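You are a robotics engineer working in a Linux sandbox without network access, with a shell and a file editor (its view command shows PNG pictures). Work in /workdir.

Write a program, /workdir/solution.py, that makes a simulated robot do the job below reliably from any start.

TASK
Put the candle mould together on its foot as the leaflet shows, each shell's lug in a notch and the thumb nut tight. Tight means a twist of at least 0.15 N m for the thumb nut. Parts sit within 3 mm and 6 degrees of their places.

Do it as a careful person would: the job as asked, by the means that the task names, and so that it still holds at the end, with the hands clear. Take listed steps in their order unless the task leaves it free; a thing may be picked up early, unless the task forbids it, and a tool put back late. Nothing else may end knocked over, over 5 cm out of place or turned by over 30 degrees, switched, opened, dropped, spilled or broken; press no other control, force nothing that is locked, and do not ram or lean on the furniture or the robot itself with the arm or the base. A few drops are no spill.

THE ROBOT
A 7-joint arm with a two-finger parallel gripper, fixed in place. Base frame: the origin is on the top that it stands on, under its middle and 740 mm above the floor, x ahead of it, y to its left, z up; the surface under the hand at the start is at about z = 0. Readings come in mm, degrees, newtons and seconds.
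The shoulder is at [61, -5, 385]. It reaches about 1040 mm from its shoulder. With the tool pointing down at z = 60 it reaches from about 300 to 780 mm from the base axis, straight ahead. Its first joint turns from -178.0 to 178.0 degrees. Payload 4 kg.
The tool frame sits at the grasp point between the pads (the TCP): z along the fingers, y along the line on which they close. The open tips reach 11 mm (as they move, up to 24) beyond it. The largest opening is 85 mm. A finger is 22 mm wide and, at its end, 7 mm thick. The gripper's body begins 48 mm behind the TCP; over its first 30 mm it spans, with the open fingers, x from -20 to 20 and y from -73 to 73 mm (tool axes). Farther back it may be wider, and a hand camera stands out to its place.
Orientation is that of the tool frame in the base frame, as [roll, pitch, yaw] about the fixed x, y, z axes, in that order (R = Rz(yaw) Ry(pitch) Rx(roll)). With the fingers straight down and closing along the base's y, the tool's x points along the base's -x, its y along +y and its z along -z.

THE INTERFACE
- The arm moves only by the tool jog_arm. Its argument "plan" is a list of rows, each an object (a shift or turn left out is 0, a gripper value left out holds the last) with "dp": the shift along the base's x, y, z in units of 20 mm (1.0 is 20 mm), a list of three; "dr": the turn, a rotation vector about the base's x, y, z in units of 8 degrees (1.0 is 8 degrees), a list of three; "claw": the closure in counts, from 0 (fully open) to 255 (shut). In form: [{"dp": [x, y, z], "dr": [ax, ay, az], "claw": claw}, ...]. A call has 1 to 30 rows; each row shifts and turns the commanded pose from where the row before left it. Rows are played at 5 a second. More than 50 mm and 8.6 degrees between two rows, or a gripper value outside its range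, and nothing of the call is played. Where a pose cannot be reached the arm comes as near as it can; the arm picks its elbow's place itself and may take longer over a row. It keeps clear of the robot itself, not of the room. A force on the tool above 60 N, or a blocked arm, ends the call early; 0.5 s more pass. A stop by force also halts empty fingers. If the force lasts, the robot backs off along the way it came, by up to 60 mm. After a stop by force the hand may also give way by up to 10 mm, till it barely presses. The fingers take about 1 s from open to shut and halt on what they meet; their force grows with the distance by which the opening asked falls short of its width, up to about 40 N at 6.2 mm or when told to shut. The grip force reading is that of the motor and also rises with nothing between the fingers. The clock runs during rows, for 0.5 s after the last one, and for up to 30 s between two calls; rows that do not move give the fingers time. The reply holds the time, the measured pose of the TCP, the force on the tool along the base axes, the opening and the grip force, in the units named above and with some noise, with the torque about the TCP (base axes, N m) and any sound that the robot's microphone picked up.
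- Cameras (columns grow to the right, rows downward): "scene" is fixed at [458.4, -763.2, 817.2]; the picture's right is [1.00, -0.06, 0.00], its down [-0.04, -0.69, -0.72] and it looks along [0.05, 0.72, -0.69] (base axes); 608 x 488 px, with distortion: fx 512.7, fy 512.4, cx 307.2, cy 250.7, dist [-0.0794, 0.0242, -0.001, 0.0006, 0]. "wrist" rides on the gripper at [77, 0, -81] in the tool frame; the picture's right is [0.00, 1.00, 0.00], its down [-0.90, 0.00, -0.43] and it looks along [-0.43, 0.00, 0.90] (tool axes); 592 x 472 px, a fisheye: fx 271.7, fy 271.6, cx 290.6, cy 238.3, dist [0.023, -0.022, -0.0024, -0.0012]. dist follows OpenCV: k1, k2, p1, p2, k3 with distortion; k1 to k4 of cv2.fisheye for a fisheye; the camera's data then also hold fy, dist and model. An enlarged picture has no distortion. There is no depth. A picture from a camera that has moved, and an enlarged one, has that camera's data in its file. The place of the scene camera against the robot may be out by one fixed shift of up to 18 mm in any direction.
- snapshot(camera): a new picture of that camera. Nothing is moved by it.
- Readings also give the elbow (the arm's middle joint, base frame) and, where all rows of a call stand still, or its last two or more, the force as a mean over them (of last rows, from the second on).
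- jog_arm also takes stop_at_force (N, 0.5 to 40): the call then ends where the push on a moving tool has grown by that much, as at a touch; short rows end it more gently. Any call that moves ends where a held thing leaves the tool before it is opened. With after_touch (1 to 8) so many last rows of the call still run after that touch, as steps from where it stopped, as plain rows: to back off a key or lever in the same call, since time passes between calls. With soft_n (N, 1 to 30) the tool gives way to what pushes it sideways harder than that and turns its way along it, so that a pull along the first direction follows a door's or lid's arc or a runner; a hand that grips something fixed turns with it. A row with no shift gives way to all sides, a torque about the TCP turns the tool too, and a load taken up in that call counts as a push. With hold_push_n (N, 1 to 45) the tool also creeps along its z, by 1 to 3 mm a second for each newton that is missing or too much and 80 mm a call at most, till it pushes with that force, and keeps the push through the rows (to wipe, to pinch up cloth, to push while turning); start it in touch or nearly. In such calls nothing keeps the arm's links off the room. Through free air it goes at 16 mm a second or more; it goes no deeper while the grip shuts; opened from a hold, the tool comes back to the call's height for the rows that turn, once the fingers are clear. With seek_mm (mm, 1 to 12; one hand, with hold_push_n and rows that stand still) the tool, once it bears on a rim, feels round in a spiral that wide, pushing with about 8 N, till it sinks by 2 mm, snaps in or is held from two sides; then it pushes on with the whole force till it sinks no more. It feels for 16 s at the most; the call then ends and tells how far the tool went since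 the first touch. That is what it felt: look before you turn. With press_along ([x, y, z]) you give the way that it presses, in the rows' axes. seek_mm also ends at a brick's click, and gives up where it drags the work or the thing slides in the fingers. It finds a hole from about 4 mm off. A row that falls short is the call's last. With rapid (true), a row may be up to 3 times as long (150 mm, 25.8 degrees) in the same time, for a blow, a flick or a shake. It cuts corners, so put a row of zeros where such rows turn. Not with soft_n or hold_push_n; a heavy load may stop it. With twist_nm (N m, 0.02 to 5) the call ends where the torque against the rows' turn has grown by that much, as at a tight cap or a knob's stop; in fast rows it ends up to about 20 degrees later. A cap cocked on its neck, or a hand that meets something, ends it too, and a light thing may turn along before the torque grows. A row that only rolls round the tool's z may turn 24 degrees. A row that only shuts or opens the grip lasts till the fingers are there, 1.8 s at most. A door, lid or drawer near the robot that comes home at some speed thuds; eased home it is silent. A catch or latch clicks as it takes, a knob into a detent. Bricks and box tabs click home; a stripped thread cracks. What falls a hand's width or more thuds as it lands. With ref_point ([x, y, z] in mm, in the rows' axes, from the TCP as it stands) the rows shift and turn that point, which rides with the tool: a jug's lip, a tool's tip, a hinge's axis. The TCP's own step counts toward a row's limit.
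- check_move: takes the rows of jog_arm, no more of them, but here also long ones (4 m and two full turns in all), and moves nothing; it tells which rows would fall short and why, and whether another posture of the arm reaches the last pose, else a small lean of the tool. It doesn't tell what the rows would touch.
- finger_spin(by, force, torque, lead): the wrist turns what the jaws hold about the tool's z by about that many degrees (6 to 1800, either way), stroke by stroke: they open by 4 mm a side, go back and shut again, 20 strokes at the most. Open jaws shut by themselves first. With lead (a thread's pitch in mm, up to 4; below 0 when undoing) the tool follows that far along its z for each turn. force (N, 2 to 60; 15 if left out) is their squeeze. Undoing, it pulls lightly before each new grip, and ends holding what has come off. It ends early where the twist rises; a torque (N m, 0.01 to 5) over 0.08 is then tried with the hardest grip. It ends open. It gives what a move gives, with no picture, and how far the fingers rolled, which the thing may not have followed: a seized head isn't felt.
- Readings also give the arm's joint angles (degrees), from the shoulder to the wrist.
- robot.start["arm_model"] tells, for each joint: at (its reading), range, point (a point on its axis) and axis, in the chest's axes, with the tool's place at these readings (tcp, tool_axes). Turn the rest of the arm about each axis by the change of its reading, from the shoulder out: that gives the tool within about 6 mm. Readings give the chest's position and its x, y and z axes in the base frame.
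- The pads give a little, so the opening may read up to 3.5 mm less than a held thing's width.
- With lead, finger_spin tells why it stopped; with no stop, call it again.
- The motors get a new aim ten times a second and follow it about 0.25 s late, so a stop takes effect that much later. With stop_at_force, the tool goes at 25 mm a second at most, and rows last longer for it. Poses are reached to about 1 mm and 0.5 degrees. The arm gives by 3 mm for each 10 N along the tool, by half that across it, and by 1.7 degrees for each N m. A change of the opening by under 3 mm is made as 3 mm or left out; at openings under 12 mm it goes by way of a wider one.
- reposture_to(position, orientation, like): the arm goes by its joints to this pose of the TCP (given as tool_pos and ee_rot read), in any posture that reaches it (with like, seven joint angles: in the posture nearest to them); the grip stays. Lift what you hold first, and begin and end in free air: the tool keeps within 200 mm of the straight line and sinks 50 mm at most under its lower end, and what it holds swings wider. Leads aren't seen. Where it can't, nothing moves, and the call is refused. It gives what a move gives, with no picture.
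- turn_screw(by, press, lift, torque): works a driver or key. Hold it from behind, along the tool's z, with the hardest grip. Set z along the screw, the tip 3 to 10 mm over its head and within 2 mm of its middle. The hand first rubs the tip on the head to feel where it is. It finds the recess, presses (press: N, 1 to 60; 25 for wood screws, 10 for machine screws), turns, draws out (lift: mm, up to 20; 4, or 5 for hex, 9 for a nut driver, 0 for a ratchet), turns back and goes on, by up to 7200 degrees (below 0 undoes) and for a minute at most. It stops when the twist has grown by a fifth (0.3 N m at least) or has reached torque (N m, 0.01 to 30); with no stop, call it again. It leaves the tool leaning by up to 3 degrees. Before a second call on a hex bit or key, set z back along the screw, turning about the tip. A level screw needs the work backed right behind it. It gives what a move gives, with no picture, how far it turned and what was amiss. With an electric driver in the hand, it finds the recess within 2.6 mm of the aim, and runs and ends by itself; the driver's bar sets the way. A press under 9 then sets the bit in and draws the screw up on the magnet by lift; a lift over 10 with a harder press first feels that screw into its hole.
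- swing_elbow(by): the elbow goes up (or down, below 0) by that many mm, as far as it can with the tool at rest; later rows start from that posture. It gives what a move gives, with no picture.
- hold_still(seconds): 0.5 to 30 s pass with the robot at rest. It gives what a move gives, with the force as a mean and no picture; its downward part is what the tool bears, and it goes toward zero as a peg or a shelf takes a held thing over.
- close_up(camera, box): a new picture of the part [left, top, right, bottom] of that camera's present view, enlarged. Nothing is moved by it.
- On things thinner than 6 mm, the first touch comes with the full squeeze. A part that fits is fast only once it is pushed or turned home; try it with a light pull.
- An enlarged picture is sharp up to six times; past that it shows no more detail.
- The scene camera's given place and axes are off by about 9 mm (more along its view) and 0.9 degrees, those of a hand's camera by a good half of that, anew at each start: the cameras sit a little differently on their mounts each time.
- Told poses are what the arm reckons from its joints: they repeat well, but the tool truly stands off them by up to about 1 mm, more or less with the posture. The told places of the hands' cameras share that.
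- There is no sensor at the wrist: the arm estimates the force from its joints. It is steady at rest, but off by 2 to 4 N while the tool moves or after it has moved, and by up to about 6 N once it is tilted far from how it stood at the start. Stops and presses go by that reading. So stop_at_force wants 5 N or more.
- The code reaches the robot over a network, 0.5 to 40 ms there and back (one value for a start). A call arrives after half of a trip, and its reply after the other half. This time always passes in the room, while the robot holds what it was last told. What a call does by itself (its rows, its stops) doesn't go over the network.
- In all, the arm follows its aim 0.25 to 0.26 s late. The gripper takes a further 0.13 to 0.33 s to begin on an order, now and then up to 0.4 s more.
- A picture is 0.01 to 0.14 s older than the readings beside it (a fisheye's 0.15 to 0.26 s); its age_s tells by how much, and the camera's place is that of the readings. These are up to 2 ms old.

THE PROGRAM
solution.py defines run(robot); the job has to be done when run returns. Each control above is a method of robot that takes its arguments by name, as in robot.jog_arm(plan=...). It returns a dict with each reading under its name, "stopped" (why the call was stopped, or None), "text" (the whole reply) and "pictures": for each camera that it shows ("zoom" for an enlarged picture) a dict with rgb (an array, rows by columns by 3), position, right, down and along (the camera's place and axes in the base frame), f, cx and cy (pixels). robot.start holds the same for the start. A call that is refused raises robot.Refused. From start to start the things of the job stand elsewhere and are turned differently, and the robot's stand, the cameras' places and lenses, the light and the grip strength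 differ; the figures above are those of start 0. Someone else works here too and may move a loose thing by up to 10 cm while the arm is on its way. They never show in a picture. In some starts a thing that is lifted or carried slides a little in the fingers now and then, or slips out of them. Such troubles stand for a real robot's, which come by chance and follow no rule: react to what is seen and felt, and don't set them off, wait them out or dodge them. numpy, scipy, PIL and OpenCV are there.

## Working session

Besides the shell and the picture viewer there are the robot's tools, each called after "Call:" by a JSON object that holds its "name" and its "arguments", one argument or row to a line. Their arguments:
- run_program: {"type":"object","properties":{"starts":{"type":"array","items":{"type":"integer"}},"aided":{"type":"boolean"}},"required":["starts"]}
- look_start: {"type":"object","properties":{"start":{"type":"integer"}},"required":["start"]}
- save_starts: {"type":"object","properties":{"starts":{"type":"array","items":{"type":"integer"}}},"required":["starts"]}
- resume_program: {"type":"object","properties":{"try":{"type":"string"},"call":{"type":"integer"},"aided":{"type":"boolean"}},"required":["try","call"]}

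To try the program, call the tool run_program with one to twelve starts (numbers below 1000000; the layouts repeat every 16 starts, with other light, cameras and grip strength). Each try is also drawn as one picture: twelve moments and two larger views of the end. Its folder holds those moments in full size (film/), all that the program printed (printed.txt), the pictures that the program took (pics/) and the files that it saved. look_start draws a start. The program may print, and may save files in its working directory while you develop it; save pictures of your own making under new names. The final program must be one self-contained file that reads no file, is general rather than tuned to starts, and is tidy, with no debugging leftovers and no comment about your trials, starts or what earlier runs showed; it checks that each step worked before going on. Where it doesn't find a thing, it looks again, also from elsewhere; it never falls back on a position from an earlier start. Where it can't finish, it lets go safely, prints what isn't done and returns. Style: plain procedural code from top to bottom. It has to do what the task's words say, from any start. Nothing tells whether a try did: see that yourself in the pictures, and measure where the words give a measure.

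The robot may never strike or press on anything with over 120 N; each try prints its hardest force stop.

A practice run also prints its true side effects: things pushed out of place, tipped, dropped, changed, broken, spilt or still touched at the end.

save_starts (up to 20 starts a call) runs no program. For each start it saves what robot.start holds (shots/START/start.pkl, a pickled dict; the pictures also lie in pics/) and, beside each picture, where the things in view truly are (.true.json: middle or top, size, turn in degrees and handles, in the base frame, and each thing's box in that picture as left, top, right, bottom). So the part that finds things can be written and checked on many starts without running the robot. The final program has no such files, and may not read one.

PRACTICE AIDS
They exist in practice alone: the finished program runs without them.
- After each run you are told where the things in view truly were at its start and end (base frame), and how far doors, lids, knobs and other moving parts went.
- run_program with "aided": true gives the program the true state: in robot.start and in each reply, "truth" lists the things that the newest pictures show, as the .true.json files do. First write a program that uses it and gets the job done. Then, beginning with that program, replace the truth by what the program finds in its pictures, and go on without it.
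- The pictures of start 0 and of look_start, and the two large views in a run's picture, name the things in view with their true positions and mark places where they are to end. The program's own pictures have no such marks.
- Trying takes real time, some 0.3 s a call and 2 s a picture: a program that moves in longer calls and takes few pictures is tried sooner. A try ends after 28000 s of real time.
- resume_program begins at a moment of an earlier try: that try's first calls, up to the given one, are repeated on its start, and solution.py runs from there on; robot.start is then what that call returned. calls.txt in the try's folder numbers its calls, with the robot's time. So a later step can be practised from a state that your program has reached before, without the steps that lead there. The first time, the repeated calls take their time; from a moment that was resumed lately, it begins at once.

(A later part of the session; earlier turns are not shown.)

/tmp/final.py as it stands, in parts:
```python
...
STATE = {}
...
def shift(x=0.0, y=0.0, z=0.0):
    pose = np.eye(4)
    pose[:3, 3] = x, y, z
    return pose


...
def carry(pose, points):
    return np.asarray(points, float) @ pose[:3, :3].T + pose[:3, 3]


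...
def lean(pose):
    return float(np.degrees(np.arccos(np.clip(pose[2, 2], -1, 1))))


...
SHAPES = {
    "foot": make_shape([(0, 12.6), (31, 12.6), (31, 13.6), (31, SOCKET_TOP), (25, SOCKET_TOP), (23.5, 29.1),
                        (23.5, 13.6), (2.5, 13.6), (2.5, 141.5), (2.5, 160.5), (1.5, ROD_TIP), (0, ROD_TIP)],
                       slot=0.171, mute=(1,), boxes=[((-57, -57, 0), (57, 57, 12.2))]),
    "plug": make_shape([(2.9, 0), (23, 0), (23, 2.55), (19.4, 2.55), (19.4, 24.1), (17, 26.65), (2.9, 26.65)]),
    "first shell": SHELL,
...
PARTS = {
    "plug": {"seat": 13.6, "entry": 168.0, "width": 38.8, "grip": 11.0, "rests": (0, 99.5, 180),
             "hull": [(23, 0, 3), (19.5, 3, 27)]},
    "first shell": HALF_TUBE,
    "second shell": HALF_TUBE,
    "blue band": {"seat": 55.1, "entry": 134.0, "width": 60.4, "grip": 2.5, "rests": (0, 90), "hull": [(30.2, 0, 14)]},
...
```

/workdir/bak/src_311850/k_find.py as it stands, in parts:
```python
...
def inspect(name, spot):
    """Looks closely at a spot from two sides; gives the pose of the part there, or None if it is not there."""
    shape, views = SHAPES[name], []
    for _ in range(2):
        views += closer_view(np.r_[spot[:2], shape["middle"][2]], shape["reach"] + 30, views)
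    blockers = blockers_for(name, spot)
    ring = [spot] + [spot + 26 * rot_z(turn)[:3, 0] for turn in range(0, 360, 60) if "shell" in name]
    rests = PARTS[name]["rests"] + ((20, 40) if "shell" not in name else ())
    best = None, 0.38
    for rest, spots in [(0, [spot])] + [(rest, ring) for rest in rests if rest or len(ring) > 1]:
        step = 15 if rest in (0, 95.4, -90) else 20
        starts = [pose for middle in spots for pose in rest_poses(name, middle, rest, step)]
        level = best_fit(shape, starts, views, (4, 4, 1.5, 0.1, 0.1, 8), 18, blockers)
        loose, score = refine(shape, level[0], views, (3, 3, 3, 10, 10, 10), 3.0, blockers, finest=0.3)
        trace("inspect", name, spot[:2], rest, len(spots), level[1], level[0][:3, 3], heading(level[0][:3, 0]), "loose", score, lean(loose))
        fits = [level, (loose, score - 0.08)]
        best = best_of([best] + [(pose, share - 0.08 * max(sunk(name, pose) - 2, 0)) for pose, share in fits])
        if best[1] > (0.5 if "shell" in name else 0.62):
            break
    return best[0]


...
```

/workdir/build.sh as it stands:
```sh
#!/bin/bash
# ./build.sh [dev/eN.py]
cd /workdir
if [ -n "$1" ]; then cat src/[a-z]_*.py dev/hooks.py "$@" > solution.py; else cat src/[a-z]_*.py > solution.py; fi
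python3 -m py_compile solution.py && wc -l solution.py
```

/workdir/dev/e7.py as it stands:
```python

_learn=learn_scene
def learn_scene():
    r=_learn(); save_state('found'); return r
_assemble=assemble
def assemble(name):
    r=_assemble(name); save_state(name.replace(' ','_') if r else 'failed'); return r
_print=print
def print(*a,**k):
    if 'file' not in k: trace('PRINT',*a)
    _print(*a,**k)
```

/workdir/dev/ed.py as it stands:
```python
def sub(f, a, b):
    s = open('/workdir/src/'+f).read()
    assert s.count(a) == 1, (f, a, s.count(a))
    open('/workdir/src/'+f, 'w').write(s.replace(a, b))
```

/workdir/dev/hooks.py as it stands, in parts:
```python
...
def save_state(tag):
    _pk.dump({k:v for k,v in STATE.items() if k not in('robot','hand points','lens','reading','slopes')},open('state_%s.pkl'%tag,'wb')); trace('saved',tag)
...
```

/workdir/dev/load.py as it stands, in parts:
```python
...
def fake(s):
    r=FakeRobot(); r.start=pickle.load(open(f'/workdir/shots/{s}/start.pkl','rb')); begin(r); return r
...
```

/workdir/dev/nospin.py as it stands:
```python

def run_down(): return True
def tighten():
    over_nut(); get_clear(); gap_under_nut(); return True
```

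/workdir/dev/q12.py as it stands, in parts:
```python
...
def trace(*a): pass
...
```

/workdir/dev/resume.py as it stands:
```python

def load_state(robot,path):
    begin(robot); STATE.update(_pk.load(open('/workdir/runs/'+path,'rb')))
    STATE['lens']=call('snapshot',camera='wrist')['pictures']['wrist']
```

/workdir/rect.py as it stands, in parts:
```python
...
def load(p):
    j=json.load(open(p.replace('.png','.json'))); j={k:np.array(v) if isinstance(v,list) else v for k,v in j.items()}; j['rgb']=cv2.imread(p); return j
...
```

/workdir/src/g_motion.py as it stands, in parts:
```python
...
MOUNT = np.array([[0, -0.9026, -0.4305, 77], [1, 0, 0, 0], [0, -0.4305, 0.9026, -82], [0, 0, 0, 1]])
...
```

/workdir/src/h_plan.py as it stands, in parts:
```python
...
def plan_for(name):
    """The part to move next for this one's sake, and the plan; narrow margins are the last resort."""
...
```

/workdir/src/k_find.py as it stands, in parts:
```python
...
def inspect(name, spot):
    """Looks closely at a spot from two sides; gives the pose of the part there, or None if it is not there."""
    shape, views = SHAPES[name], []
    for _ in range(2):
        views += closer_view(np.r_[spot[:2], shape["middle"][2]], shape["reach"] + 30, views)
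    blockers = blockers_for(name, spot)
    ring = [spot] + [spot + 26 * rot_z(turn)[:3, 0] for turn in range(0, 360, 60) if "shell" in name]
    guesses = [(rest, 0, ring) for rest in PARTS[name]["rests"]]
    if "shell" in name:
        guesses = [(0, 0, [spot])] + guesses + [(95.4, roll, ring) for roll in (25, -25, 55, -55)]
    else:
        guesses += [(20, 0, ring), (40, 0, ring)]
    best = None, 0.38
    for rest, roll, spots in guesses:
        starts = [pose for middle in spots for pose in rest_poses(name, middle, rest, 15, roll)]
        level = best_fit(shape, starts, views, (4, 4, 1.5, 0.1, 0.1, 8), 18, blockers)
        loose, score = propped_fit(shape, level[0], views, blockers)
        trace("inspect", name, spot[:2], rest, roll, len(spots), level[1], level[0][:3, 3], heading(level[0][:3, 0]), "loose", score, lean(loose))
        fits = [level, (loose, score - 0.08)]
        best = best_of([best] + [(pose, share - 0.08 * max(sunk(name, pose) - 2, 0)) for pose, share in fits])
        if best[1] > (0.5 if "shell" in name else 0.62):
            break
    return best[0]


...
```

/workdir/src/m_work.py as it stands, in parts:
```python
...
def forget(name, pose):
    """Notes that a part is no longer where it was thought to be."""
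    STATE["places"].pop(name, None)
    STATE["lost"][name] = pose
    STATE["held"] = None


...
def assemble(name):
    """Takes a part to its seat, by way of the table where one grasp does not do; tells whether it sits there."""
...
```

View /workdir/pics/v1.png

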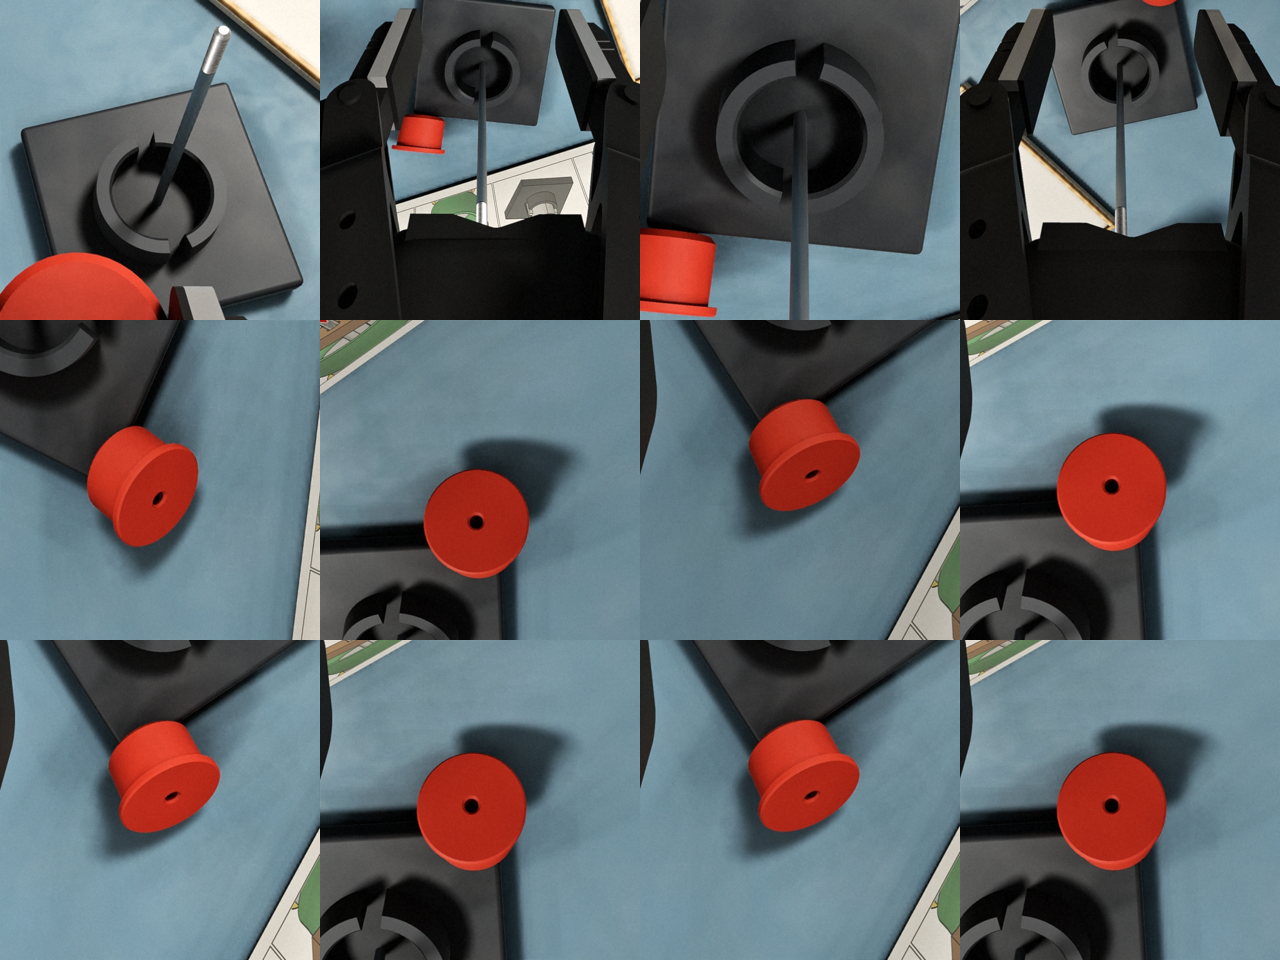

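```bash
cd /workdir && cat > dev/q13.py <<'EOF'
exec(open('/workdir/dev/load.py').read())
from PIL import Image
fake(227%16)
STATE.update(pickle.load(open('runs/043_start227/state_found.pkl','rb')))
STATE['places'].pop('plug')
def pic(f):
    j=json.load(open(f'runs/039_start227/pics/{f}.json')); j['rgb']=np.array(Image.open(f'runs/039_start227/pics/{f}.png').convert('RGB'))
    cam=shift(*j['position']); cam[:3,:3]=Rotation.from_matrix(np.array([j['right'],j['down'],j['along']]).T).as_matrix()
    return dict(j,hand=cam@inverse(MOUNT),blockers=[],width=49)
for pair in (('180_zoom','183_zoom'),('210_zoom','216_zoom')):
    V=[pic(f) for f in pair]; it=iter(V)
    closer_view=lambda *a:[next(it)]
    t=time.process_time(); pose=inspect('plug',np.array([365.,140,0])); print('cpu',time.process_time()-t)
    print(None if pose is None else (carry(pose,SHAPES['plug']['middle']),lean(pose)))
if pose is not None:
    STATE['places']['plug']=pose; STATE['barred']=[]
    moved,plan=plan_for('plug'); print(moved, plan and (plan['rest'],plan['cost'],plan['grasp']['tilt'],plan['grasp']['width'],plan['pick']['stops']))
EOF
python3 dev/q13.py 2>&1 | cut -c1-200; sed -n 1,150p src/h_plan.py
```

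```text
inspect plug [365.0, 140.0] 0 0 1 0.17 [360.12, 139.91, 0.71] -0.02 loose 0.22 24.07
inspect plug [365.0, 140.0] 99.5 0 1 0.17 [372.18, 143.05, 23.99] 33.66 loose 0.21 109.74
inspect plug [365.0, 140.0] 180 0 1 0.29 [369.7, 135.58, 27.38] 180.0 loose 0.41 163.98
inspect plug [365.0, 140.0] 20 0 1 0.24 [361.52, 138.02, 10.62] 5.62 loose 0.27 25.36
inspect plug [365.0, 140.0] 40 0 1 0.23 [359.25, 138.37, 15.1] 2.18 loose 0.27 30.48
cpu 4.086263565
None
inspect plug [365.0, 140.0] 0 0 1 0.18 [359.96, 141.41, 0.09] 0.0 loose 0.22 16.92
inspect plug [365.0, 140.0] 99.5 0 1 0.2 [363.96, 140.39, 23.81] -43.33 loose 0.19 105.43
inspect plug [365.0, 140.0] 180 0 1 0.3 [369.41, 135.49, 28.4] -180.0 loose 0.37 172.89
inspect plug [365.0, 140.0] 20 0 1 0.2 [364.34, 136.33, 7.77] 125.29 loose 0.19 28.36
inspect plug [365.0, 140.0] 40 0 1 0.23 [358.43, 139.72, 14.05] -3.81 loose 0.25 27.62
cpu 4.371270766
None


# ---------------------------------------------------------------- planning grasps

def bodies(name, pose):
    """A thing as simple obstacles."""
    margin = 0.3 if name in STATE["fitted"] else 3.0
    if name == "foot":
        return [block(pose, (-58, -58, 0), (58, 58, 13.6), 2, name), post(pose, 31, 0, SOCKET_TOP, 0.5, name),
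                post(pose, 2.5, 0, ROD_TIP, 3, name)]
    if name == "wick bar":
        return [block(pose, (-36, -9, 0), (36, 9, 9), margin, name)]
    if name in PARTS:
        return [post(pose, *step, margin, name, SHAPES[name]["half"]) for step in PARTS[name]["hull"]]
    if name == "leaflet":
        return [block(pose @ shift(y=-96) @ rot_x(-28), (-210, -2, 0), (210, 4, 302), 12, name),
                block(pose, (-210, -96, 0), (210, 96, 4), 4, name)]
    if "peg" in name:
        return [post(pose, 19, 0, 8, 1.5, name)]
    rims = [block(pose, *rim, 1, name) for rim in TRAY_RIMS]
    return [block(pose, (-105, -100, 0), (105, 100, 5), -0.5, "table")] + rims


def obstacles(*left_out):
    """All that is in the way; while a part or the foot is missing, that is all the room just over the table."""
    left_out += STATE["held"][:1] if STATE["held"] else ()
    found = STATE["clutter"] + [body for name, pose in STATE["places"].items() if name not in left_out
                                for body in bodies(name, pose)]
    if STATE["cramped"]:
        found = [dict(body, margin=-12 if body["name"] == "cloth" else min(body["margin"], 0.3 * body["margin"]))
                 for body in found]
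    found += own_stand() + [table_top(STATE["level"] - 0.5)]
    if set(SHAPES) - set(STATE["places"]) - STATE["absent"]:
        found.append(dict(table_top(118 if "foot" in STATE["places"] else ROD_TIP + 5), name="unknown"))
    return found


def floor_at(spot):
    """Height of the table, the tray or the foot's plate under a spot."""
    top = 0.0
    for name, pose in STATE["places"].items():
        aside = np.abs(carry(inverse(pose), spot)[:2])
        if name == "foot" and (aside < 57).all():
            top = 13.6
        elif name.startswith("tray") and (aside < (103, 98)).all():
            top = max(top, 5.0)
    return STATE["level"] + top


def rest_poses(name, spot, rest, step=15, roll=0):
    """The poses, all round, in which a part lies at that angle, so far rolled, with its middle over a spot."""
    shape = SHAPES[name]
    pose = rot_x(rest) if name == "wick bar" else rot_y(rest) @ rot_z(roll)
    middle = carry(pose, shape["middle"])
    pose = shift(-middle[0], -middle[1], -carry(pose, shape["edges"][:, :3])[:, 2].min()) @ pose
    span = 180 if name == "wick bar" else 360 if "shell" in name or rest % 180 else 1
    return [shift(spot[0], spot[1], floor_at(spot)) @ rot_z(turn) @ pose for turn in range(0, span, step)]


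def twins(name, pose):
    """The poses in which the part looks the same as in this one, as far as they matter for a grasp."""
    step = 360 if "shell" in name else 180 if name == "wick bar" else 15
    if name == "wick bar" and abs(pose[2, 2]) < 0.5:
        flips = np.eye(4), shift(z=9) @ rot_x(180)
        return np.array([pose @ flip @ rot_z(angle) for flip in flips for angle in (0, 180)])
    if step == 15 and abs(pose[2, 2]) < 0.5:
        pose, step = pose @ rot_z(heading(pose[2])), 180
    return np.array([pose @ rot_z(angle) for angle in range(0, 360, step)])


def pad_drop(tilt):
    """How far a pad's lowest corner lies under the point at which it grips."""
    return 11 * abs(np.sin(np.radians(tilt))) + 9 * abs(np.cos(np.radians(tilt)))


def grasp_pose(height, tilt, width, turn=0.0, aside=(0, 0)):
    """Tool pose in a part's frame that grips at that height and that far beside its axis, 9 mm from the pads' tips."""
    return shift(*aside, height) @ rot_z(turn) @ rot_y(tilt) @ DOWN @ shift(z=9 - tip_reach(width - 2))


def make_grasp(name, height, tilt, width=None, turn=0.0, aside=(0, 0), cost=0.0, final=False, frame=np.eye(4)):
    """A way to hold a part; final marks one with which it may be fitted."""
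    width = width or PARTS[name]["width"]
    slant = wrapped(tilt, 180) if abs(tilt) > 90 else tilt
    return {"tool": frame @ grasp_pose(height, tilt, width, turn, aside), "tilt": tilt, "width": width,
            "open": min(width + (10 if STATE["cramped"] else 16), 85),
            "shut": max(width - (16 if name == "plug" else 10), 0),
            "final": final, "slack": 0.0, "cost": cost + abs(slant) / 30 + 1.5 * (slant < 0)}


def spare_grasps(name):
    """Further ways to hold a part, good only for taking it out of a cramped place."""
    radius, _, top = SHAPES[name]["high"]
    make, found = partial(make_grasp, name, cost=3), []
    for tilt in (0, 15, 30, 45, -15, -30):
        drop = pad_drop(tilt)
        if "shell" in name:
            for (height, width), (turn, way) in product(((18, 45.9), (57, 51.8), (90, 45.9)), ((0, 1), (180, -1))):
                found += [make(height, way * (90 + tilt), width, turn, (2.5 + drop, 0)),
                          make(height, -way * (90 + tilt), width, turn, (-2, 0))]
        elif name == "wick bar":
            found += [make(2.2 + drop, tilt, aside=(along, 0)) for along in (-22, 22)]
            found.append(make(drop - 3, tilt, top, frame=shift(z=top / 2) @ rot_x(90)))
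        else:
            found += [make(min(top - 7.5, 16) + drop, tilt), make(0.6 * top, 90 + tilt, aside=(3, 0))]
        if "band" in name and abs(tilt) <= 15:
            found += [make(5 + drop, tilt, 6.5, aside=(0, side * (radius - 3.3))) for side in (1, -1)]
        if 180 in PARTS[name]["rests"]:
            depth, width = (7, 57) if name == "collar" else (11, 2 * radius)
            found.append(make(depth - drop, 180 + tilt, width))
        if name == "thumb nut":
            found.append(make(drop - 9, tilt, top, turn=90, frame=shift(z=top / 2) @ rot_y(90)))
    return found


def grasps(name):
    """Ways to hold a part, the plainest first."""
    radius, _, top = SHAPES[name]["high"]
    make, found = partial(make_grasp, name), spare_grasps(name) if STATE["cramped"] else []
    for tilt in (0, 15, 30, 45, 58, 64, 70, -15, -25, -35):
        height = PARTS[name]["grip"] + pad_drop(tilt)
        found.append(make(height, tilt, final=name != "thumb nut" or tilt == 0))
        if "shell" in name:
            found.append(make(height, tilt, turn=180, final=True))
        if name == "wick bar":
            found.append(make(height, tilt, 72, 90, cost=2, final=True))
        if name == "wick bar" and tilt >= 45:
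            found.append(make(height, tilt, 72, 90, (0, pad_drop(tilt - 90) - 6.8), cost=3))
        if 180 in PARTS[name]["rests"]:
            found.append(make(top - 2.5 - pad_drop(tilt), 180 + tilt, 2 * radius))
    if "shell" in name:
        found.append(make(99, 90, turn=180, final=name == "first shell"))
        for turn, way in ((0, 1), (180, -1)):
            found.append(make(PARTS[name]["grip"] + 9, 0, turn=turn, aside=(7, 0), cost=0.3, final=True))
            for tilt in (70, 90, 110, 125):
                found += [make(97, way * tilt, turn=turn, aside=(2.5 + pad_drop(tilt - 90), 0)),
                          make(97, -way * tilt, turn=turn, aside=(2, 0))]
            for tilt, side in product((25, 45, 60, -25), (1, -1)):
                found.append(make(100, tilt, 44.7, turn + 18 * side, (3.5, 0.6 * side), cost=3))
    return sorted(found, key=lambda grasp: grasp["cost"])


def seat_poses(name):
    """The poses in which a part may end."""
    seat = STATE["places"]["foot"] @ shift(z=PARTS[name]["seat"])
    if name == "first shell":
        return np.array([seat, seat @ rot_z(180)])
    if name == "second shell":
        taken = STATE["places"]["first shell"][:3, 0] @ seat[:3, 0] > 0
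        return np.array([seat @ rot_z(180 if taken else 0)])
```

```bash
cd /workdir && python3 - <<'EOF'
exec(open('dev/ed.py').read())
sub('k_find.py','''    guesses = [(rest, 0, ring) for rest in PARTS[name]["rests"]]
''','''    rests = PARTS[name]["rests"]
    guesses = [(rest, 0, ring) for rest in rests]
''')
sub('k_find.py','''        guesses += [(20, 0, ring), (40, 0, ring)]
''','''        guesses += [(tilt, 0, ring) for tilt in range(20, max(rests), 20) if np.abs(tilt - np.array(rests)).min() > 10]
''')
EOF
python3 dev/q13.py 2>&1 | cut -c1-200; sed -n 150,400p src/h_plan.py
```

```text
inspect plug [365.0, 140.0] 0 0 1 0.17 [360.12, 139.91, 0.71] -0.02 loose 0.22 24.07
inspect plug [365.0, 140.0] 99.5 0 1 0.17 [372.18, 143.05, 23.99] 33.66 loose 0.21 109.74
inspect plug [365.0, 140.0] 180 0 1 0.29 [369.7, 135.58, 27.38] 180.0 loose 0.41 163.98
inspect plug [365.0, 140.0] 20 0 1 0.24 [361.52, 138.02, 10.62] 5.62 loose 0.27 25.36
inspect plug [365.0, 140.0] 40 0 1 0.23 [359.25, 138.37, 15.1] 2.18 loose 0.27 30.48
inspect plug [365.0, 140.0] 60 0 1 0.23 [371.0, 133.87, 21.09] 138.85 loose 0.25 60.63
inspect plug [365.0, 140.0] 80 0 1 0.24 [359.78, 144.33, 21.86] -47.76 loose 0.24 79.47
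inspect plug [365.0, 140.0] 120 0 1 0.37 [371.18, 135.0, 30.03] -33.54 loose 0.74 132.66
cpu 10.125404945
(array([362.15, 139.73,  20.27]), 132.65891618955104)
inspect plug [365.0, 140.0] 0 0 1 0.18 [359.96, 141.41, 0.09] 0.0 loose 0.22 16.92
inspect plug [365.0, 140.0] 99.5 0 1 0.2 [363.96, 140.39, 23.81] -43.33 loose 0.19 105.43
inspect plug [365.0, 140.0] 180 0 1 0.3 [369.41, 135.49, 28.4] -180.0 loose 0.37 172.89
inspect plug [365.0, 140.0] 20 0 1 0.2 [364.34, 136.33, 7.77] 125.29 loose 0.19 28.36
inspect plug [365.0, 140.0] 40 0 1 0.23 [358.43, 139.72, 14.05] -3.81 loose 0.25 27.62
inspect plug [365.0, 140.0] 60 0 1 0.21 [371.68, 134.13, 20.24] 147.41 loose 0.25 70.39
inspect plug [365.0, 140.0] 80 0 1 0.24 [358.52, 140.33, 26.34] -23.23 loose 0.24 80.87
inspect plug [365.0, 140.0] 120 0 1 0.35 [370.72, 135.19, 29.53] -28.88 loose 0.73 132.46
cpu 10.185988101
(array([362.14, 139.57,  21.47]), 132.4600999114621)
plug (99.5, np.float64(7.492468359374613), 145, np.float64(45.97537102391282), array([[  0.  ,   0.  ,   0.  ],
       [  0.  ,   0.  ,  10.  ],
       [  0.  ,   0.  ,  28.  ],
       [  6.4 , -28.08, 100.08]]))
        return np.array([seat @ rot_z(180 if taken else 0)])
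    return twins(name, seat)


def from_rod(pose):
    """How far a pose lies beside the foot's rod."""
    return float(np.linalg.norm(pose[:2, 3] - STATE["places"]["foot"][:2, 3]))


def lifting_stops(hand, sideways=False, part=None):
    """Shifts that lead from a grasp out into free air: upwards, first sideways, or to take a part off the rod."""
    back = -hand[:3, 2] * [1, 1, 0]
    rise = max(135 - hand[2, 3], 55)
    if part is not None and from_rod(part) < 20:
        return np.array([[0, 0, 0], [0, 0, 10], [0, 0, 28], [0, 0, max(ROD_TIP + 20 - part[2, 3], 55)]])
    if sideways:
        return np.array([[0, 0, 0], [0, 0, 14], 90 * unit(back) + [0, 0, 24], 110 * unit(back) + [0, 0, rise]])
    return np.array([[0, 0, 0], [0, 0, 10], [0, 0, 28], 60 * back + [0, 0, rise]])


def fitting_stops(name, seat, hand):
    """Shifts from a part's seat: where it is let go, lined up, over the rod, and two from which to look."""
    part = PARTS[name]
    out = 4 * seat[:3, 0] if "shell" in name else np.zeros(3)
    above = ROD_TIP + 8 - part["seat"]
    stops = [[0, 0, 7.5 if name == "plug" else 0], out + [0, 0, part["entry"] - part["seat"]], out + [0, 0, above]]
    tip = carry(STATE["places"]["foot"], [0, 0, ROD_TIP])
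    for side in (45, -45):
        look = tip - carry(hand, [35, side, 120])
        stops.append([look[0], look[1], max(look[2], above + 4)])
    return np.array(stops, float)


def open_ways(hands, parts, stops, hand_groups, part_groups, around):
    """Postures in which the hand and the part can run through the stops.

    Gives for each the index of its pose, its joints at the last stop and its cost.
    """
    ground = [body for body in around if body["name"] == "table"]
    rest = [body for body in around if body["name"] != "table"]
    index = np.flatnonzero(clearance(shifted(hands, stops[:, 0]), hand_groups, ground, 1.0) >= 0)
    gaps = np.full(len(hands), 10.0)
    for leg in range(stops.shape[1] - 1):
        way = stops[:, leg + 1] - stops[:, leg]
        for share in np.linspace(0, 1, 2 + int(np.linalg.norm(way, axis=1).max() / 12))[min(leg, 1):]:
            offsets = (stops[:, leg] + share * way)[index]
            gaps[index] = np.minimum(gaps[index], clearance(shifted(hands[index], offsets), hand_groups, rest, 10.0))
            away = (np.linalg.norm(offsets[:, :2], axis=1) > 10) | (leg > 1)
            if part_groups and away.any():
                moved = shifted(parts[index[away]], offsets[away])
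                gaps[index[away]] = np.minimum(gaps[index[away]], 2 + clearance(moved, part_groups, rest))
            index = index[gaps[index] >= 0]
    if not len(index):
        return index, np.zeros((0, 7)), np.zeros(0)
    which, joints = postures(shifted(hands[index], stops[index, 0]))
    index, cost = index[which], np.zeros(len(which))
    for leg in range(stops.shape[1]):
        if len(index):
            joints = follow(joints, shifted(hands[index], stops[index, leg]), 5)
            good = joint_room(joints) > 2
            good[good] = arm_clearance(joints[good], around) > 0
            index, joints, cost = index[good], joints[good], np.maximum(cost[good], strain(joints[good]))
    for barred in STATE["barred"]:
        good = np.abs(joints - barred).max(1) > 15
        index, joints, cost = index[good], joints[good], cost[good]
    return index, joints, cost + (10 - gaps[index]) / 4


def grasp_points(name, grasp, on_foot):
    """Points of the open hand and the shut pads; on the foot, the pads on a shell may brush the other one."""
    pads = [] if on_foot and "shell" in name else hand_points(grasp["width"])[0:6:5]
    return [(points, radius - grasp["slack"]) for points, radius in hand_points(grasp["open"]) + pads]


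def picking_ways(name, poses, grasp):
    """Ways to take the part from, or set it down in, any of these poses."""
    hands = poses @ grasp["tool"]
    styles = [(k, sideways) for k, hand in enumerate(hands) for sideways in (False, True)
              if hand[2, 2] < 0.05 and (not sideways or hand[2, 2] > -0.92)]
    if not styles:
        return []
    index = np.array([k for k, _ in styles])
    stops = np.array([lifting_stops(hands[k], sideways, poses[k]) for k, sideways in styles])
    on_foot = from_rod(poses[0]) < 20
    part_groups = [] if on_foot else [(SHAPES[name]["edges"][::8, :3], 0.0)]
    hand_groups = grasp_points(name, grasp, on_foot)
    found = open_ways(hands[index], poses[index], stops, hand_groups, part_groups, obstacles(name))
    return [{"part": poses[index[k]], "stops": stops[k], "joints": joints, "cost": cost + styles[k][1]}
            for k, joints, cost in zip(*found)]


def fitting_ways(name, grasp):
    """Ways to bring the part to its seat on the foot."""
    seats = seat_poses(name)
    hands = seats @ grasp["tool"]
    stops = np.array([fitting_stops(name, seat, hand) for seat, hand in zip(seats, hands)])
    found = open_ways(hands, seats, stops, grasp_points(name, grasp, True), [], obstacles(name))
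    return [{"part": seats[k], "stops": stops[k], "joints": joints, "cost": cost} for k, joints, cost in zip(*found)]


def carrying_cost(starts, ends):
    """What speaks against carrying a part from posture to posture: a long swing, or one near the table's edge."""
    path = forward(np.linspace(starts, ends, 9).reshape(-1, 7))[0][:, :3, 3].reshape(9, -1, 3)
    inland = ndimage.map_coordinates(STATE["inland"], cell_of(path).T[::-1], order=0).min(1)
    return np.linalg.norm(np.diff(path, axis=0), axis=2).sum(0) / 400 + np.maximum(140 - inland, 0) / 35


def best_pair(picks, drops):
    """The cheapest pick and drop that go together, and their cost."""
    starts, ends = (np.array([way["joints"] for way in ways]) for ways in (picks, drops))
    cost = (np.array([way["cost"] for way in picks])[:, None] + np.array([way["cost"] for way in drops])
            + distance(starts, joints_now())[:, None] + distance(starts[:, None], ends[None]))
    first, second = np.unravel_index(np.argsort(cost, None)[:400], cost.shape)
    cost = cost[first, second] + carrying_cost(starts[first], ends[second])
    return cost.min(), picks[first[cost.argmin()]], drops[second[cost.argmin()]]


def free_spots(name):
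    """Places on the bare table with much room round them, within easy reach."""
    cells = GROUND[::5, ::5][STATE["inland"][::5, ::5] > 100]
    cells = cells[(np.abs(np.hypot(cells[:, 0], cells[:, 1]) - 500) < 130) & (cells[:, 0] > 0)]
    around = [body for body in obstacles(name) if body["name"] != "table"]
    room = np.min([gap_to(body, cells + [0, 0, height]) for body in around for height in (5, 70)], 0)
    room[[floor_at(cell) > STATE["level"] for cell in cells]] -= 20
    worth = np.minimum(room, 110) - np.linalg.norm(cells[:, :2] - hand_pose()[:2, 3], axis=1) / 15
    spots = []
    while len(spots) < 4 and room.max(initial=0) > 45:
        spots.append(cells[np.where(room > 45, worth, -np.inf).argmax()])
        room[np.linalg.norm(cells - spots[-1], axis=1) < 120] = 0
    return spots


def laying_poses(name, rest):
    """Poses on free spots in which a part may be left at that angle; on its side, it must be possible to right it."""
    families = [twins(name, shift(z=0.7) @ pose)
                for spot in free_spots(name) for pose in rest_poses(name, spot, rest, 30)]
    poses = np.array([pose for family in families for pose in family]).reshape(-1, 4, 4)
    if rest % 180 and families:
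        righting = [grasp for grasp in grasps(name) if abs(grasp["tilt"]) in (45, 58, 64, 90)]
        ways = [way for grasp in righting for way in picking_ways(name, poses, grasp)]
        good = {way["part"].tobytes() for way in ways if way["cost"] < 4}
        poses = np.array([family for family in families if any(twin.tobytes() in good for twin in family)])
    return poses.reshape(-1, 4, 4)


def best_plan(name, rest=None):
    """The best way to take a part and fit it, or to lay it down at that angle; None if there is none."""
    poses = None if rest is None else laying_poses(name, rest)
    best = None
    for grasp in grasps(name):
        if (rest is None and not grasp["final"]) or (best and best["cost"] < grasp["cost"] + 3):
            continue
        picks = picking_ways(name, twins(name, STATE["places"][name]), grasp)
        drops = picks and (fitting_ways(name, grasp) if rest is None else picking_ways(name, poses, grasp))
        if drops:
            cost, pick, drop = best_pair(picks, drops)
            if not best or cost + grasp["cost"] < best["cost"]:
                best = {"cost": cost + grasp["cost"], "grasp": grasp, "pick": pick, "drop": drop, "rest": rest}
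    return best


def next_plan(name, due=True):
    """A plan that fits a part which is due or, failing that, one that lays it down where it is easier to take."""
    rests = [rest for rest in PARTS[name]["rests"] if abs(rest) < lean(STATE["places"][name]) + 20]
    return next(filter(None, (best_plan(name, rest) for rest in [None] * due + rests)), None)


def helps_to_move(others, name):
    """Whether there would be a plan for a part if these others were gone."""
    places = STATE["places"]
    STATE["places"] = dict(places, **{other: shift(z=-500) for other in others})
    plan = next_plan(name)
    STATE["places"] = places
    return plan is not None


def plan_for_room(name):
    """A loose part that is in this one's way, and a plan that lays it down elsewhere."""
    places = STATE["places"]
    apart = {other: np.linalg.norm(places[other][:3, 3] - places[name][:3, 3])
             for other in PARTS if other != name and other in places and other not in STATE["fitted"]}
    near = sorted((other for other in apart if apart[other] < 250), key=apart.get)
    if near and helps_to_move(near, name):
        for other in sorted(near, key=lambda other: not helps_to_move([other], name)):
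            plan = next_plan(other, False)
            if plan:
                return other, plan
    return name, None


def plan_for(name):
    """The part to move next for this one's sake, and the plan; narrow margins are the last resort."""
    for cramped in (False, True):
        STATE["cramped"] = cramped
        plan = next_plan(name)
        moved, plan = (name, plan) if plan else plan_for_room(name)
        if plan:
            break
    return moved, plan


def over_table(points):
    """The share of the points that lie over the table's top."""
    return ndimage.map_coordinates(STATE["top"], cell_of(points).T[::-1], float, order=0).mean()


def roomy_shifts(name):
    """Short free ways along the table that take a part to where it has more room, the best first."""
    pose = STATE["places"][name]
    points = SHAPES[name]["edges"][::4, :3]
    around = [body for body in obstacles(name) if body["name"] != "table"]
    found = []
    for span, bearing in product((50, 90), range(0, 360, 20)):
        way = span * rot_z(bearing)[:3, 0]
        path = shifted(np.tile(pose, (10, 1, 1)), np.linspace(0 * way, way, 10))
        gaps = np.array([gap_to(body, path[:, None, :3, 3] + points @ pose[:3, :3].T).min(1) for body in around])
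        end = carry(path[-1], SHAPES[name]["middle"])
        if over_table(end + patch(60, 60)) == 1 and (gaps >= np.minimum(gaps[:, :1] - 1, 0)).all():
            room = min(gaps[:, -1].min(), 60) + 200 * over_table(end + patch(160, 160))
            found.append((max(abs(np.hypot(*end[:2]) - 480) - 120, 0) / 2 + span / 10 - room, way))
    return [way for _, way in sorted(found, key=lambda choice: choice[0])]


def plan_for_drag(name):
    """A pose of the shut finger tips on a part, its stops and posture, and a way along which to draw the part."""
    pose, groups = STATE["places"][name], hand_points(0)
    spot = carry(pose, SHAPES[name]["middle"]) * [1, 1, 0]
    column = spot + patch(8, 8) + np.arange(0, 120)[:, None, None] * [0, 0, 1]
    top = column[inside(SHAPES[name], carry(inverse(pose), column))][:, 2].max(initial=floor_at(spot) + 1)
    hands = np.array([shift(*spot) @ grasp_pose(top + pad_drop(tilt), tilt, 2, turn)
                      for tilt in (0, 20, 35, 50, 62, -20, -35) for turn in range(0, 360, 30)])
    stops = np.array([lifting_stops(hand) for hand in hands])
    index, joints, cost = open_ways(hands, hands, stops, groups, [], obstacles(name))
    cost += np.array([lean(hand @ DOWN) for hand in hands])[index] / 15 + distance(joints, joints_now())
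    for way in roomy_shifts(name)[:8] if len(index) else ():
        onward = np.concatenate([stops[:, :1], stops + way], 1)
        free = np.isin(index, open_ways(hands, hands, onward, groups, [], obstacles(name))[0])
        if free.any():
            best = np.argmin(np.where(free, cost, np.inf))
            return hands[index[best]], stops[index[best]], joints[best], way
    return None


def move_foot(pose):
    """Notes a new pose for the foot, and so for all that is fitted on it."""
    change = pose @ inverse(STATE["places"]["foot"])
    for name in ["foot"] + STATE["fitted"]:
        STATE["places"][name] = change @ STATE["places"][name]


def foot_is_handy(name):
```

```bash
cd /workdir && cat > dev/e16.py <<'EOF'

def run(robot):
    load_state(robot,'043_start227/state_found.pkl')
    forget('plug', STATE['places']['foot'] @ shift(z=170))
    trace(assemble('plug')); save_state('end')
EOF
./build.sh dev/resume.py dev/e16.py
```

```text
2459 solution.py
```

Call:
{"name": "resume_program", "arguments": {
  "try": "039_start227",
  "call": 251
}}

```text
start 227: the program ran to its end; ended at 685 s after 144 calls; force stops 0; side effects: none; picture: runs/044_start227/film.png
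truly, at the start (base frame, mm): mould foot middle [322.0, 211.0, 81.0], turned 153.0 degrees; seal plug middle [230.0, 407.0, 19.0], turned 167.0 degrees; mould shell middle [143.0, 323.0, 55.0], turned -35.0 degrees; mould shell middle [403.0, 469.0, 55.0], turned 128.0 degrees; wide blue band middle [322.0, -159.0, 12.0], turned -92.0 degrees; narrow yellow band middle [326.0, -59.0, 12.0], turned -92.0 degrees; pouring collar middle [226.0, -247.0, 11.0], turned -164.0 degrees; wick bar middle [226.0, -55.0, 10.0], turned -92.0 degrees; thumb nut middle [345.0, 550.0, 9.0], turned -100.0 degrees; shell tray middle [289.0, 433.0, 7.0], turned -88.0 degrees; pink daisy t-shirt middle [296.0, 713.0, 32.0], its own corners (two of the hem, then the upper outer ends) [[301.0, 634.0, 1.0], [292.0, 706.0, 1.0], [394.0, 762.0, 1.0], [219.0, 658.0, 1.0]], the middle of its top edge [318.0, 797.0, 5.0], 21% lying open; candle mould leaflet middle [536.0, 136.0, 133.0], turned -90.0 degrees
truly, at the end (base frame, mm): mould foot middle [322.0, 211.0, 81.0], turned 153.0 degrees; seal plug middle [322.0, 211.0, 28.0], turned -128.0 degrees; mould shell middle [143.0, 323.0, 55.0], turned -35.0 degrees; mould shell middle [403.0, 469.0, 55.0], turned 128.0 degrees; wide blue band middle [322.0, -159.0, 12.0], turned -92.0 degrees; narrow yellow band middle [326.0, -59.0, 12.0], turned -92.0 degrees; pouring collar middle [226.0, -247.0, 11.0], turned -164.0 degrees; wick bar middle [226.0, -55.0, 10.0], turned -92.0 degrees; thumb nut middle [345.0, 550.0, 9.0], turned -100.0 degrees; shell tray middle [289.0, 433.0, 7.0], turned -88.0 degrees; candle mould leaflet middle [536.0, 136.0, 133.0], turned -90.0 degrees; mould parts tray middle [274.0, -107.0, 5.0], turned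 -92.0 degrees
```

```bash
cd /workdir && grep -v "push\|feel" runs/044_start227/trace.txt | cut -c1-190
```

```text
[466 c134 cpu1] plug spots [[[372.0, 132.0], 0.3100000023841858], [[112.0, 120.0], 0.009999999776482582], [[424.0, 420.0], 0.009999999776482582], [[140.0, 264.0], 0.009999999776482582]]
[475 c140 cpu2] inspect plug [372.0, 132.0] 0 0 1 0.16 [366.29, 132.71, -1.94] -0.0 loose 0.21 33.67
[475 c140 cpu4] inspect plug [372.0, 132.0] 99.5 0 1 0.2 [380.06, 130.32, 23.65] -36.2 loose 0.21 97.16
[475 c140 cpu4] inspect plug [372.0, 132.0] 180 0 1 0.21 [367.91, 137.22, 26.69] -179.99 loose 0.27 168.86
[475 c140 cpu6] inspect plug [372.0, 132.0] 20 0 1 0.18 [363.43, 138.4, 6.87] -51.49 loose 0.22 30.18
[475 c140 cpu7] inspect plug [372.0, 132.0] 40 0 1 0.22 [359.25, 138.82, 14.14] -0.54 loose 0.23 37.91
[475 c140 cpu8] inspect plug [372.0, 132.0] 60 0 1 0.23 [361.85, 144.48, 20.22] -60.34 loose 0.23 65.08
[475 c140 cpu9] inspect plug [372.0, 132.0] 80 0 1 0.2 [358.26, 139.35, 23.85] -22.95 loose 0.19 81.77
[475 c140 cpu10] inspect plug [372.0, 132.0] 120 0 1 0.25 [372.36, 134.75, 26.07] -23.26 loose 0.73 132.72
[475 c140 cpu13] plan plug 99.5 7.73 155 45.98 False [1.17, 41.88, 0.0, 113.31, 151.31, -45.77, 16.83] [-65.41, 55.81, 0.0, 115.53, 101.18, -56.75, -10.35]
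[502 c148 cpu13] part plug [0.8] 0.81 [-0.27, 0.18, 1.98] [370.83, 135.21, 31.08] -172.29
[504 c150 cpu13] part plug [0.75] 0.74 [0.01, -0.19, 0.61] [370.84, 135.02, 31.69] -172.2
[509 c153 cpu13] gripped 40.5 26.8 [1.4, 1.8, 0.5]
[520 c160 cpu14]   wide 0.43 [0.42, 0.42, 0.4, 0.3, 0.34]
[520 c160 cpu14] in hand plug 0.43 [-1.46, -0.45, 2.63] [-0.0, -0.16, 0.0] w 40.5 26.6
[550 c175 cpu14] plug spots [[[496.0, -204.0], 0.38999998569488525], [[456.0, 512.0], 0.1599999964237213], [[128.0, 424.0], 0.009999999776482582], [[128.0, -184.0], 0.009999999776482582]]
[556 c181 cpu16] inspect plug [496.0, -204.0] 0 0 1 0.12 [495.51, -208.29, 1.39] 0.0 loose 0.17 11.34
[556 c181 cpu17] inspect plug [496.0, -204.0] 99.5 0 1 0.71 [485.36, -209.98, 22.29] -148.66 loose 0.74 100.03
[556 c181 cpu18] plan plug None 10.19 70 38.8 False [-9.4, 60.19, 0.0, 66.92, 19.32, 76.93, 32.29] [-43.22, 65.89, -35.0, 100.34, -24.39, 66.94, 141.33]
[574 c189 cpu19] part plug [0.9] 0.9 [0.59, 0.2, 0.6] [485.95, -209.79, 22.9] 31.55
[576 c191 cpu19] part plug [0.69] 0.86 [0.35, -0.09, 0.31] [486.3, -209.88, 23.21] 31.59
[581 c194 cpu19] gripped 38.0 26.8 [-0.7, 1.7, 0.1]
[586 c198 cpu19] in hand plug 0.77 [0.08, -0.28, 0.3] [0.0, -0.1, 0.01] w 38.0 26.7
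[599 c206 cpu20] foot 0.66 [0.48, -1.07, 1.67] 153.41 tip [322.43, 211.61, 163.73]
[602 c208 cpu20] in hand plug 0.81 [0.04, -0.02, -0.06] [0.0, 0.12, 0.06] w 38.0 26.7
[613 c216 cpu20] STOPPED jog_arm stopped in row 5: the force on the tool changed by as much as was asked; the commanded pose now lies on the row's line, as far along as the tool got
[673 c261 cpu20] pressed -0.91
[685 c268 cpu20] foot 0.55 [-1.36, 1.35, -0.3] 153.37 tip [321.29, 212.72, 163.42]
[685 c269 cpu20] CHECK plug 0.71 [0.17, -0.35, 1.29] lean 0.07 yaw 0.0
[685 c269 cpu20] True
[685 c269 cpu20] saved end
```

```bash
cd /workdir && cp -r src bak/src_010310 && ./build.sh dev/e7.py dev/nospin.py
```

```text
2465 solution.py
```

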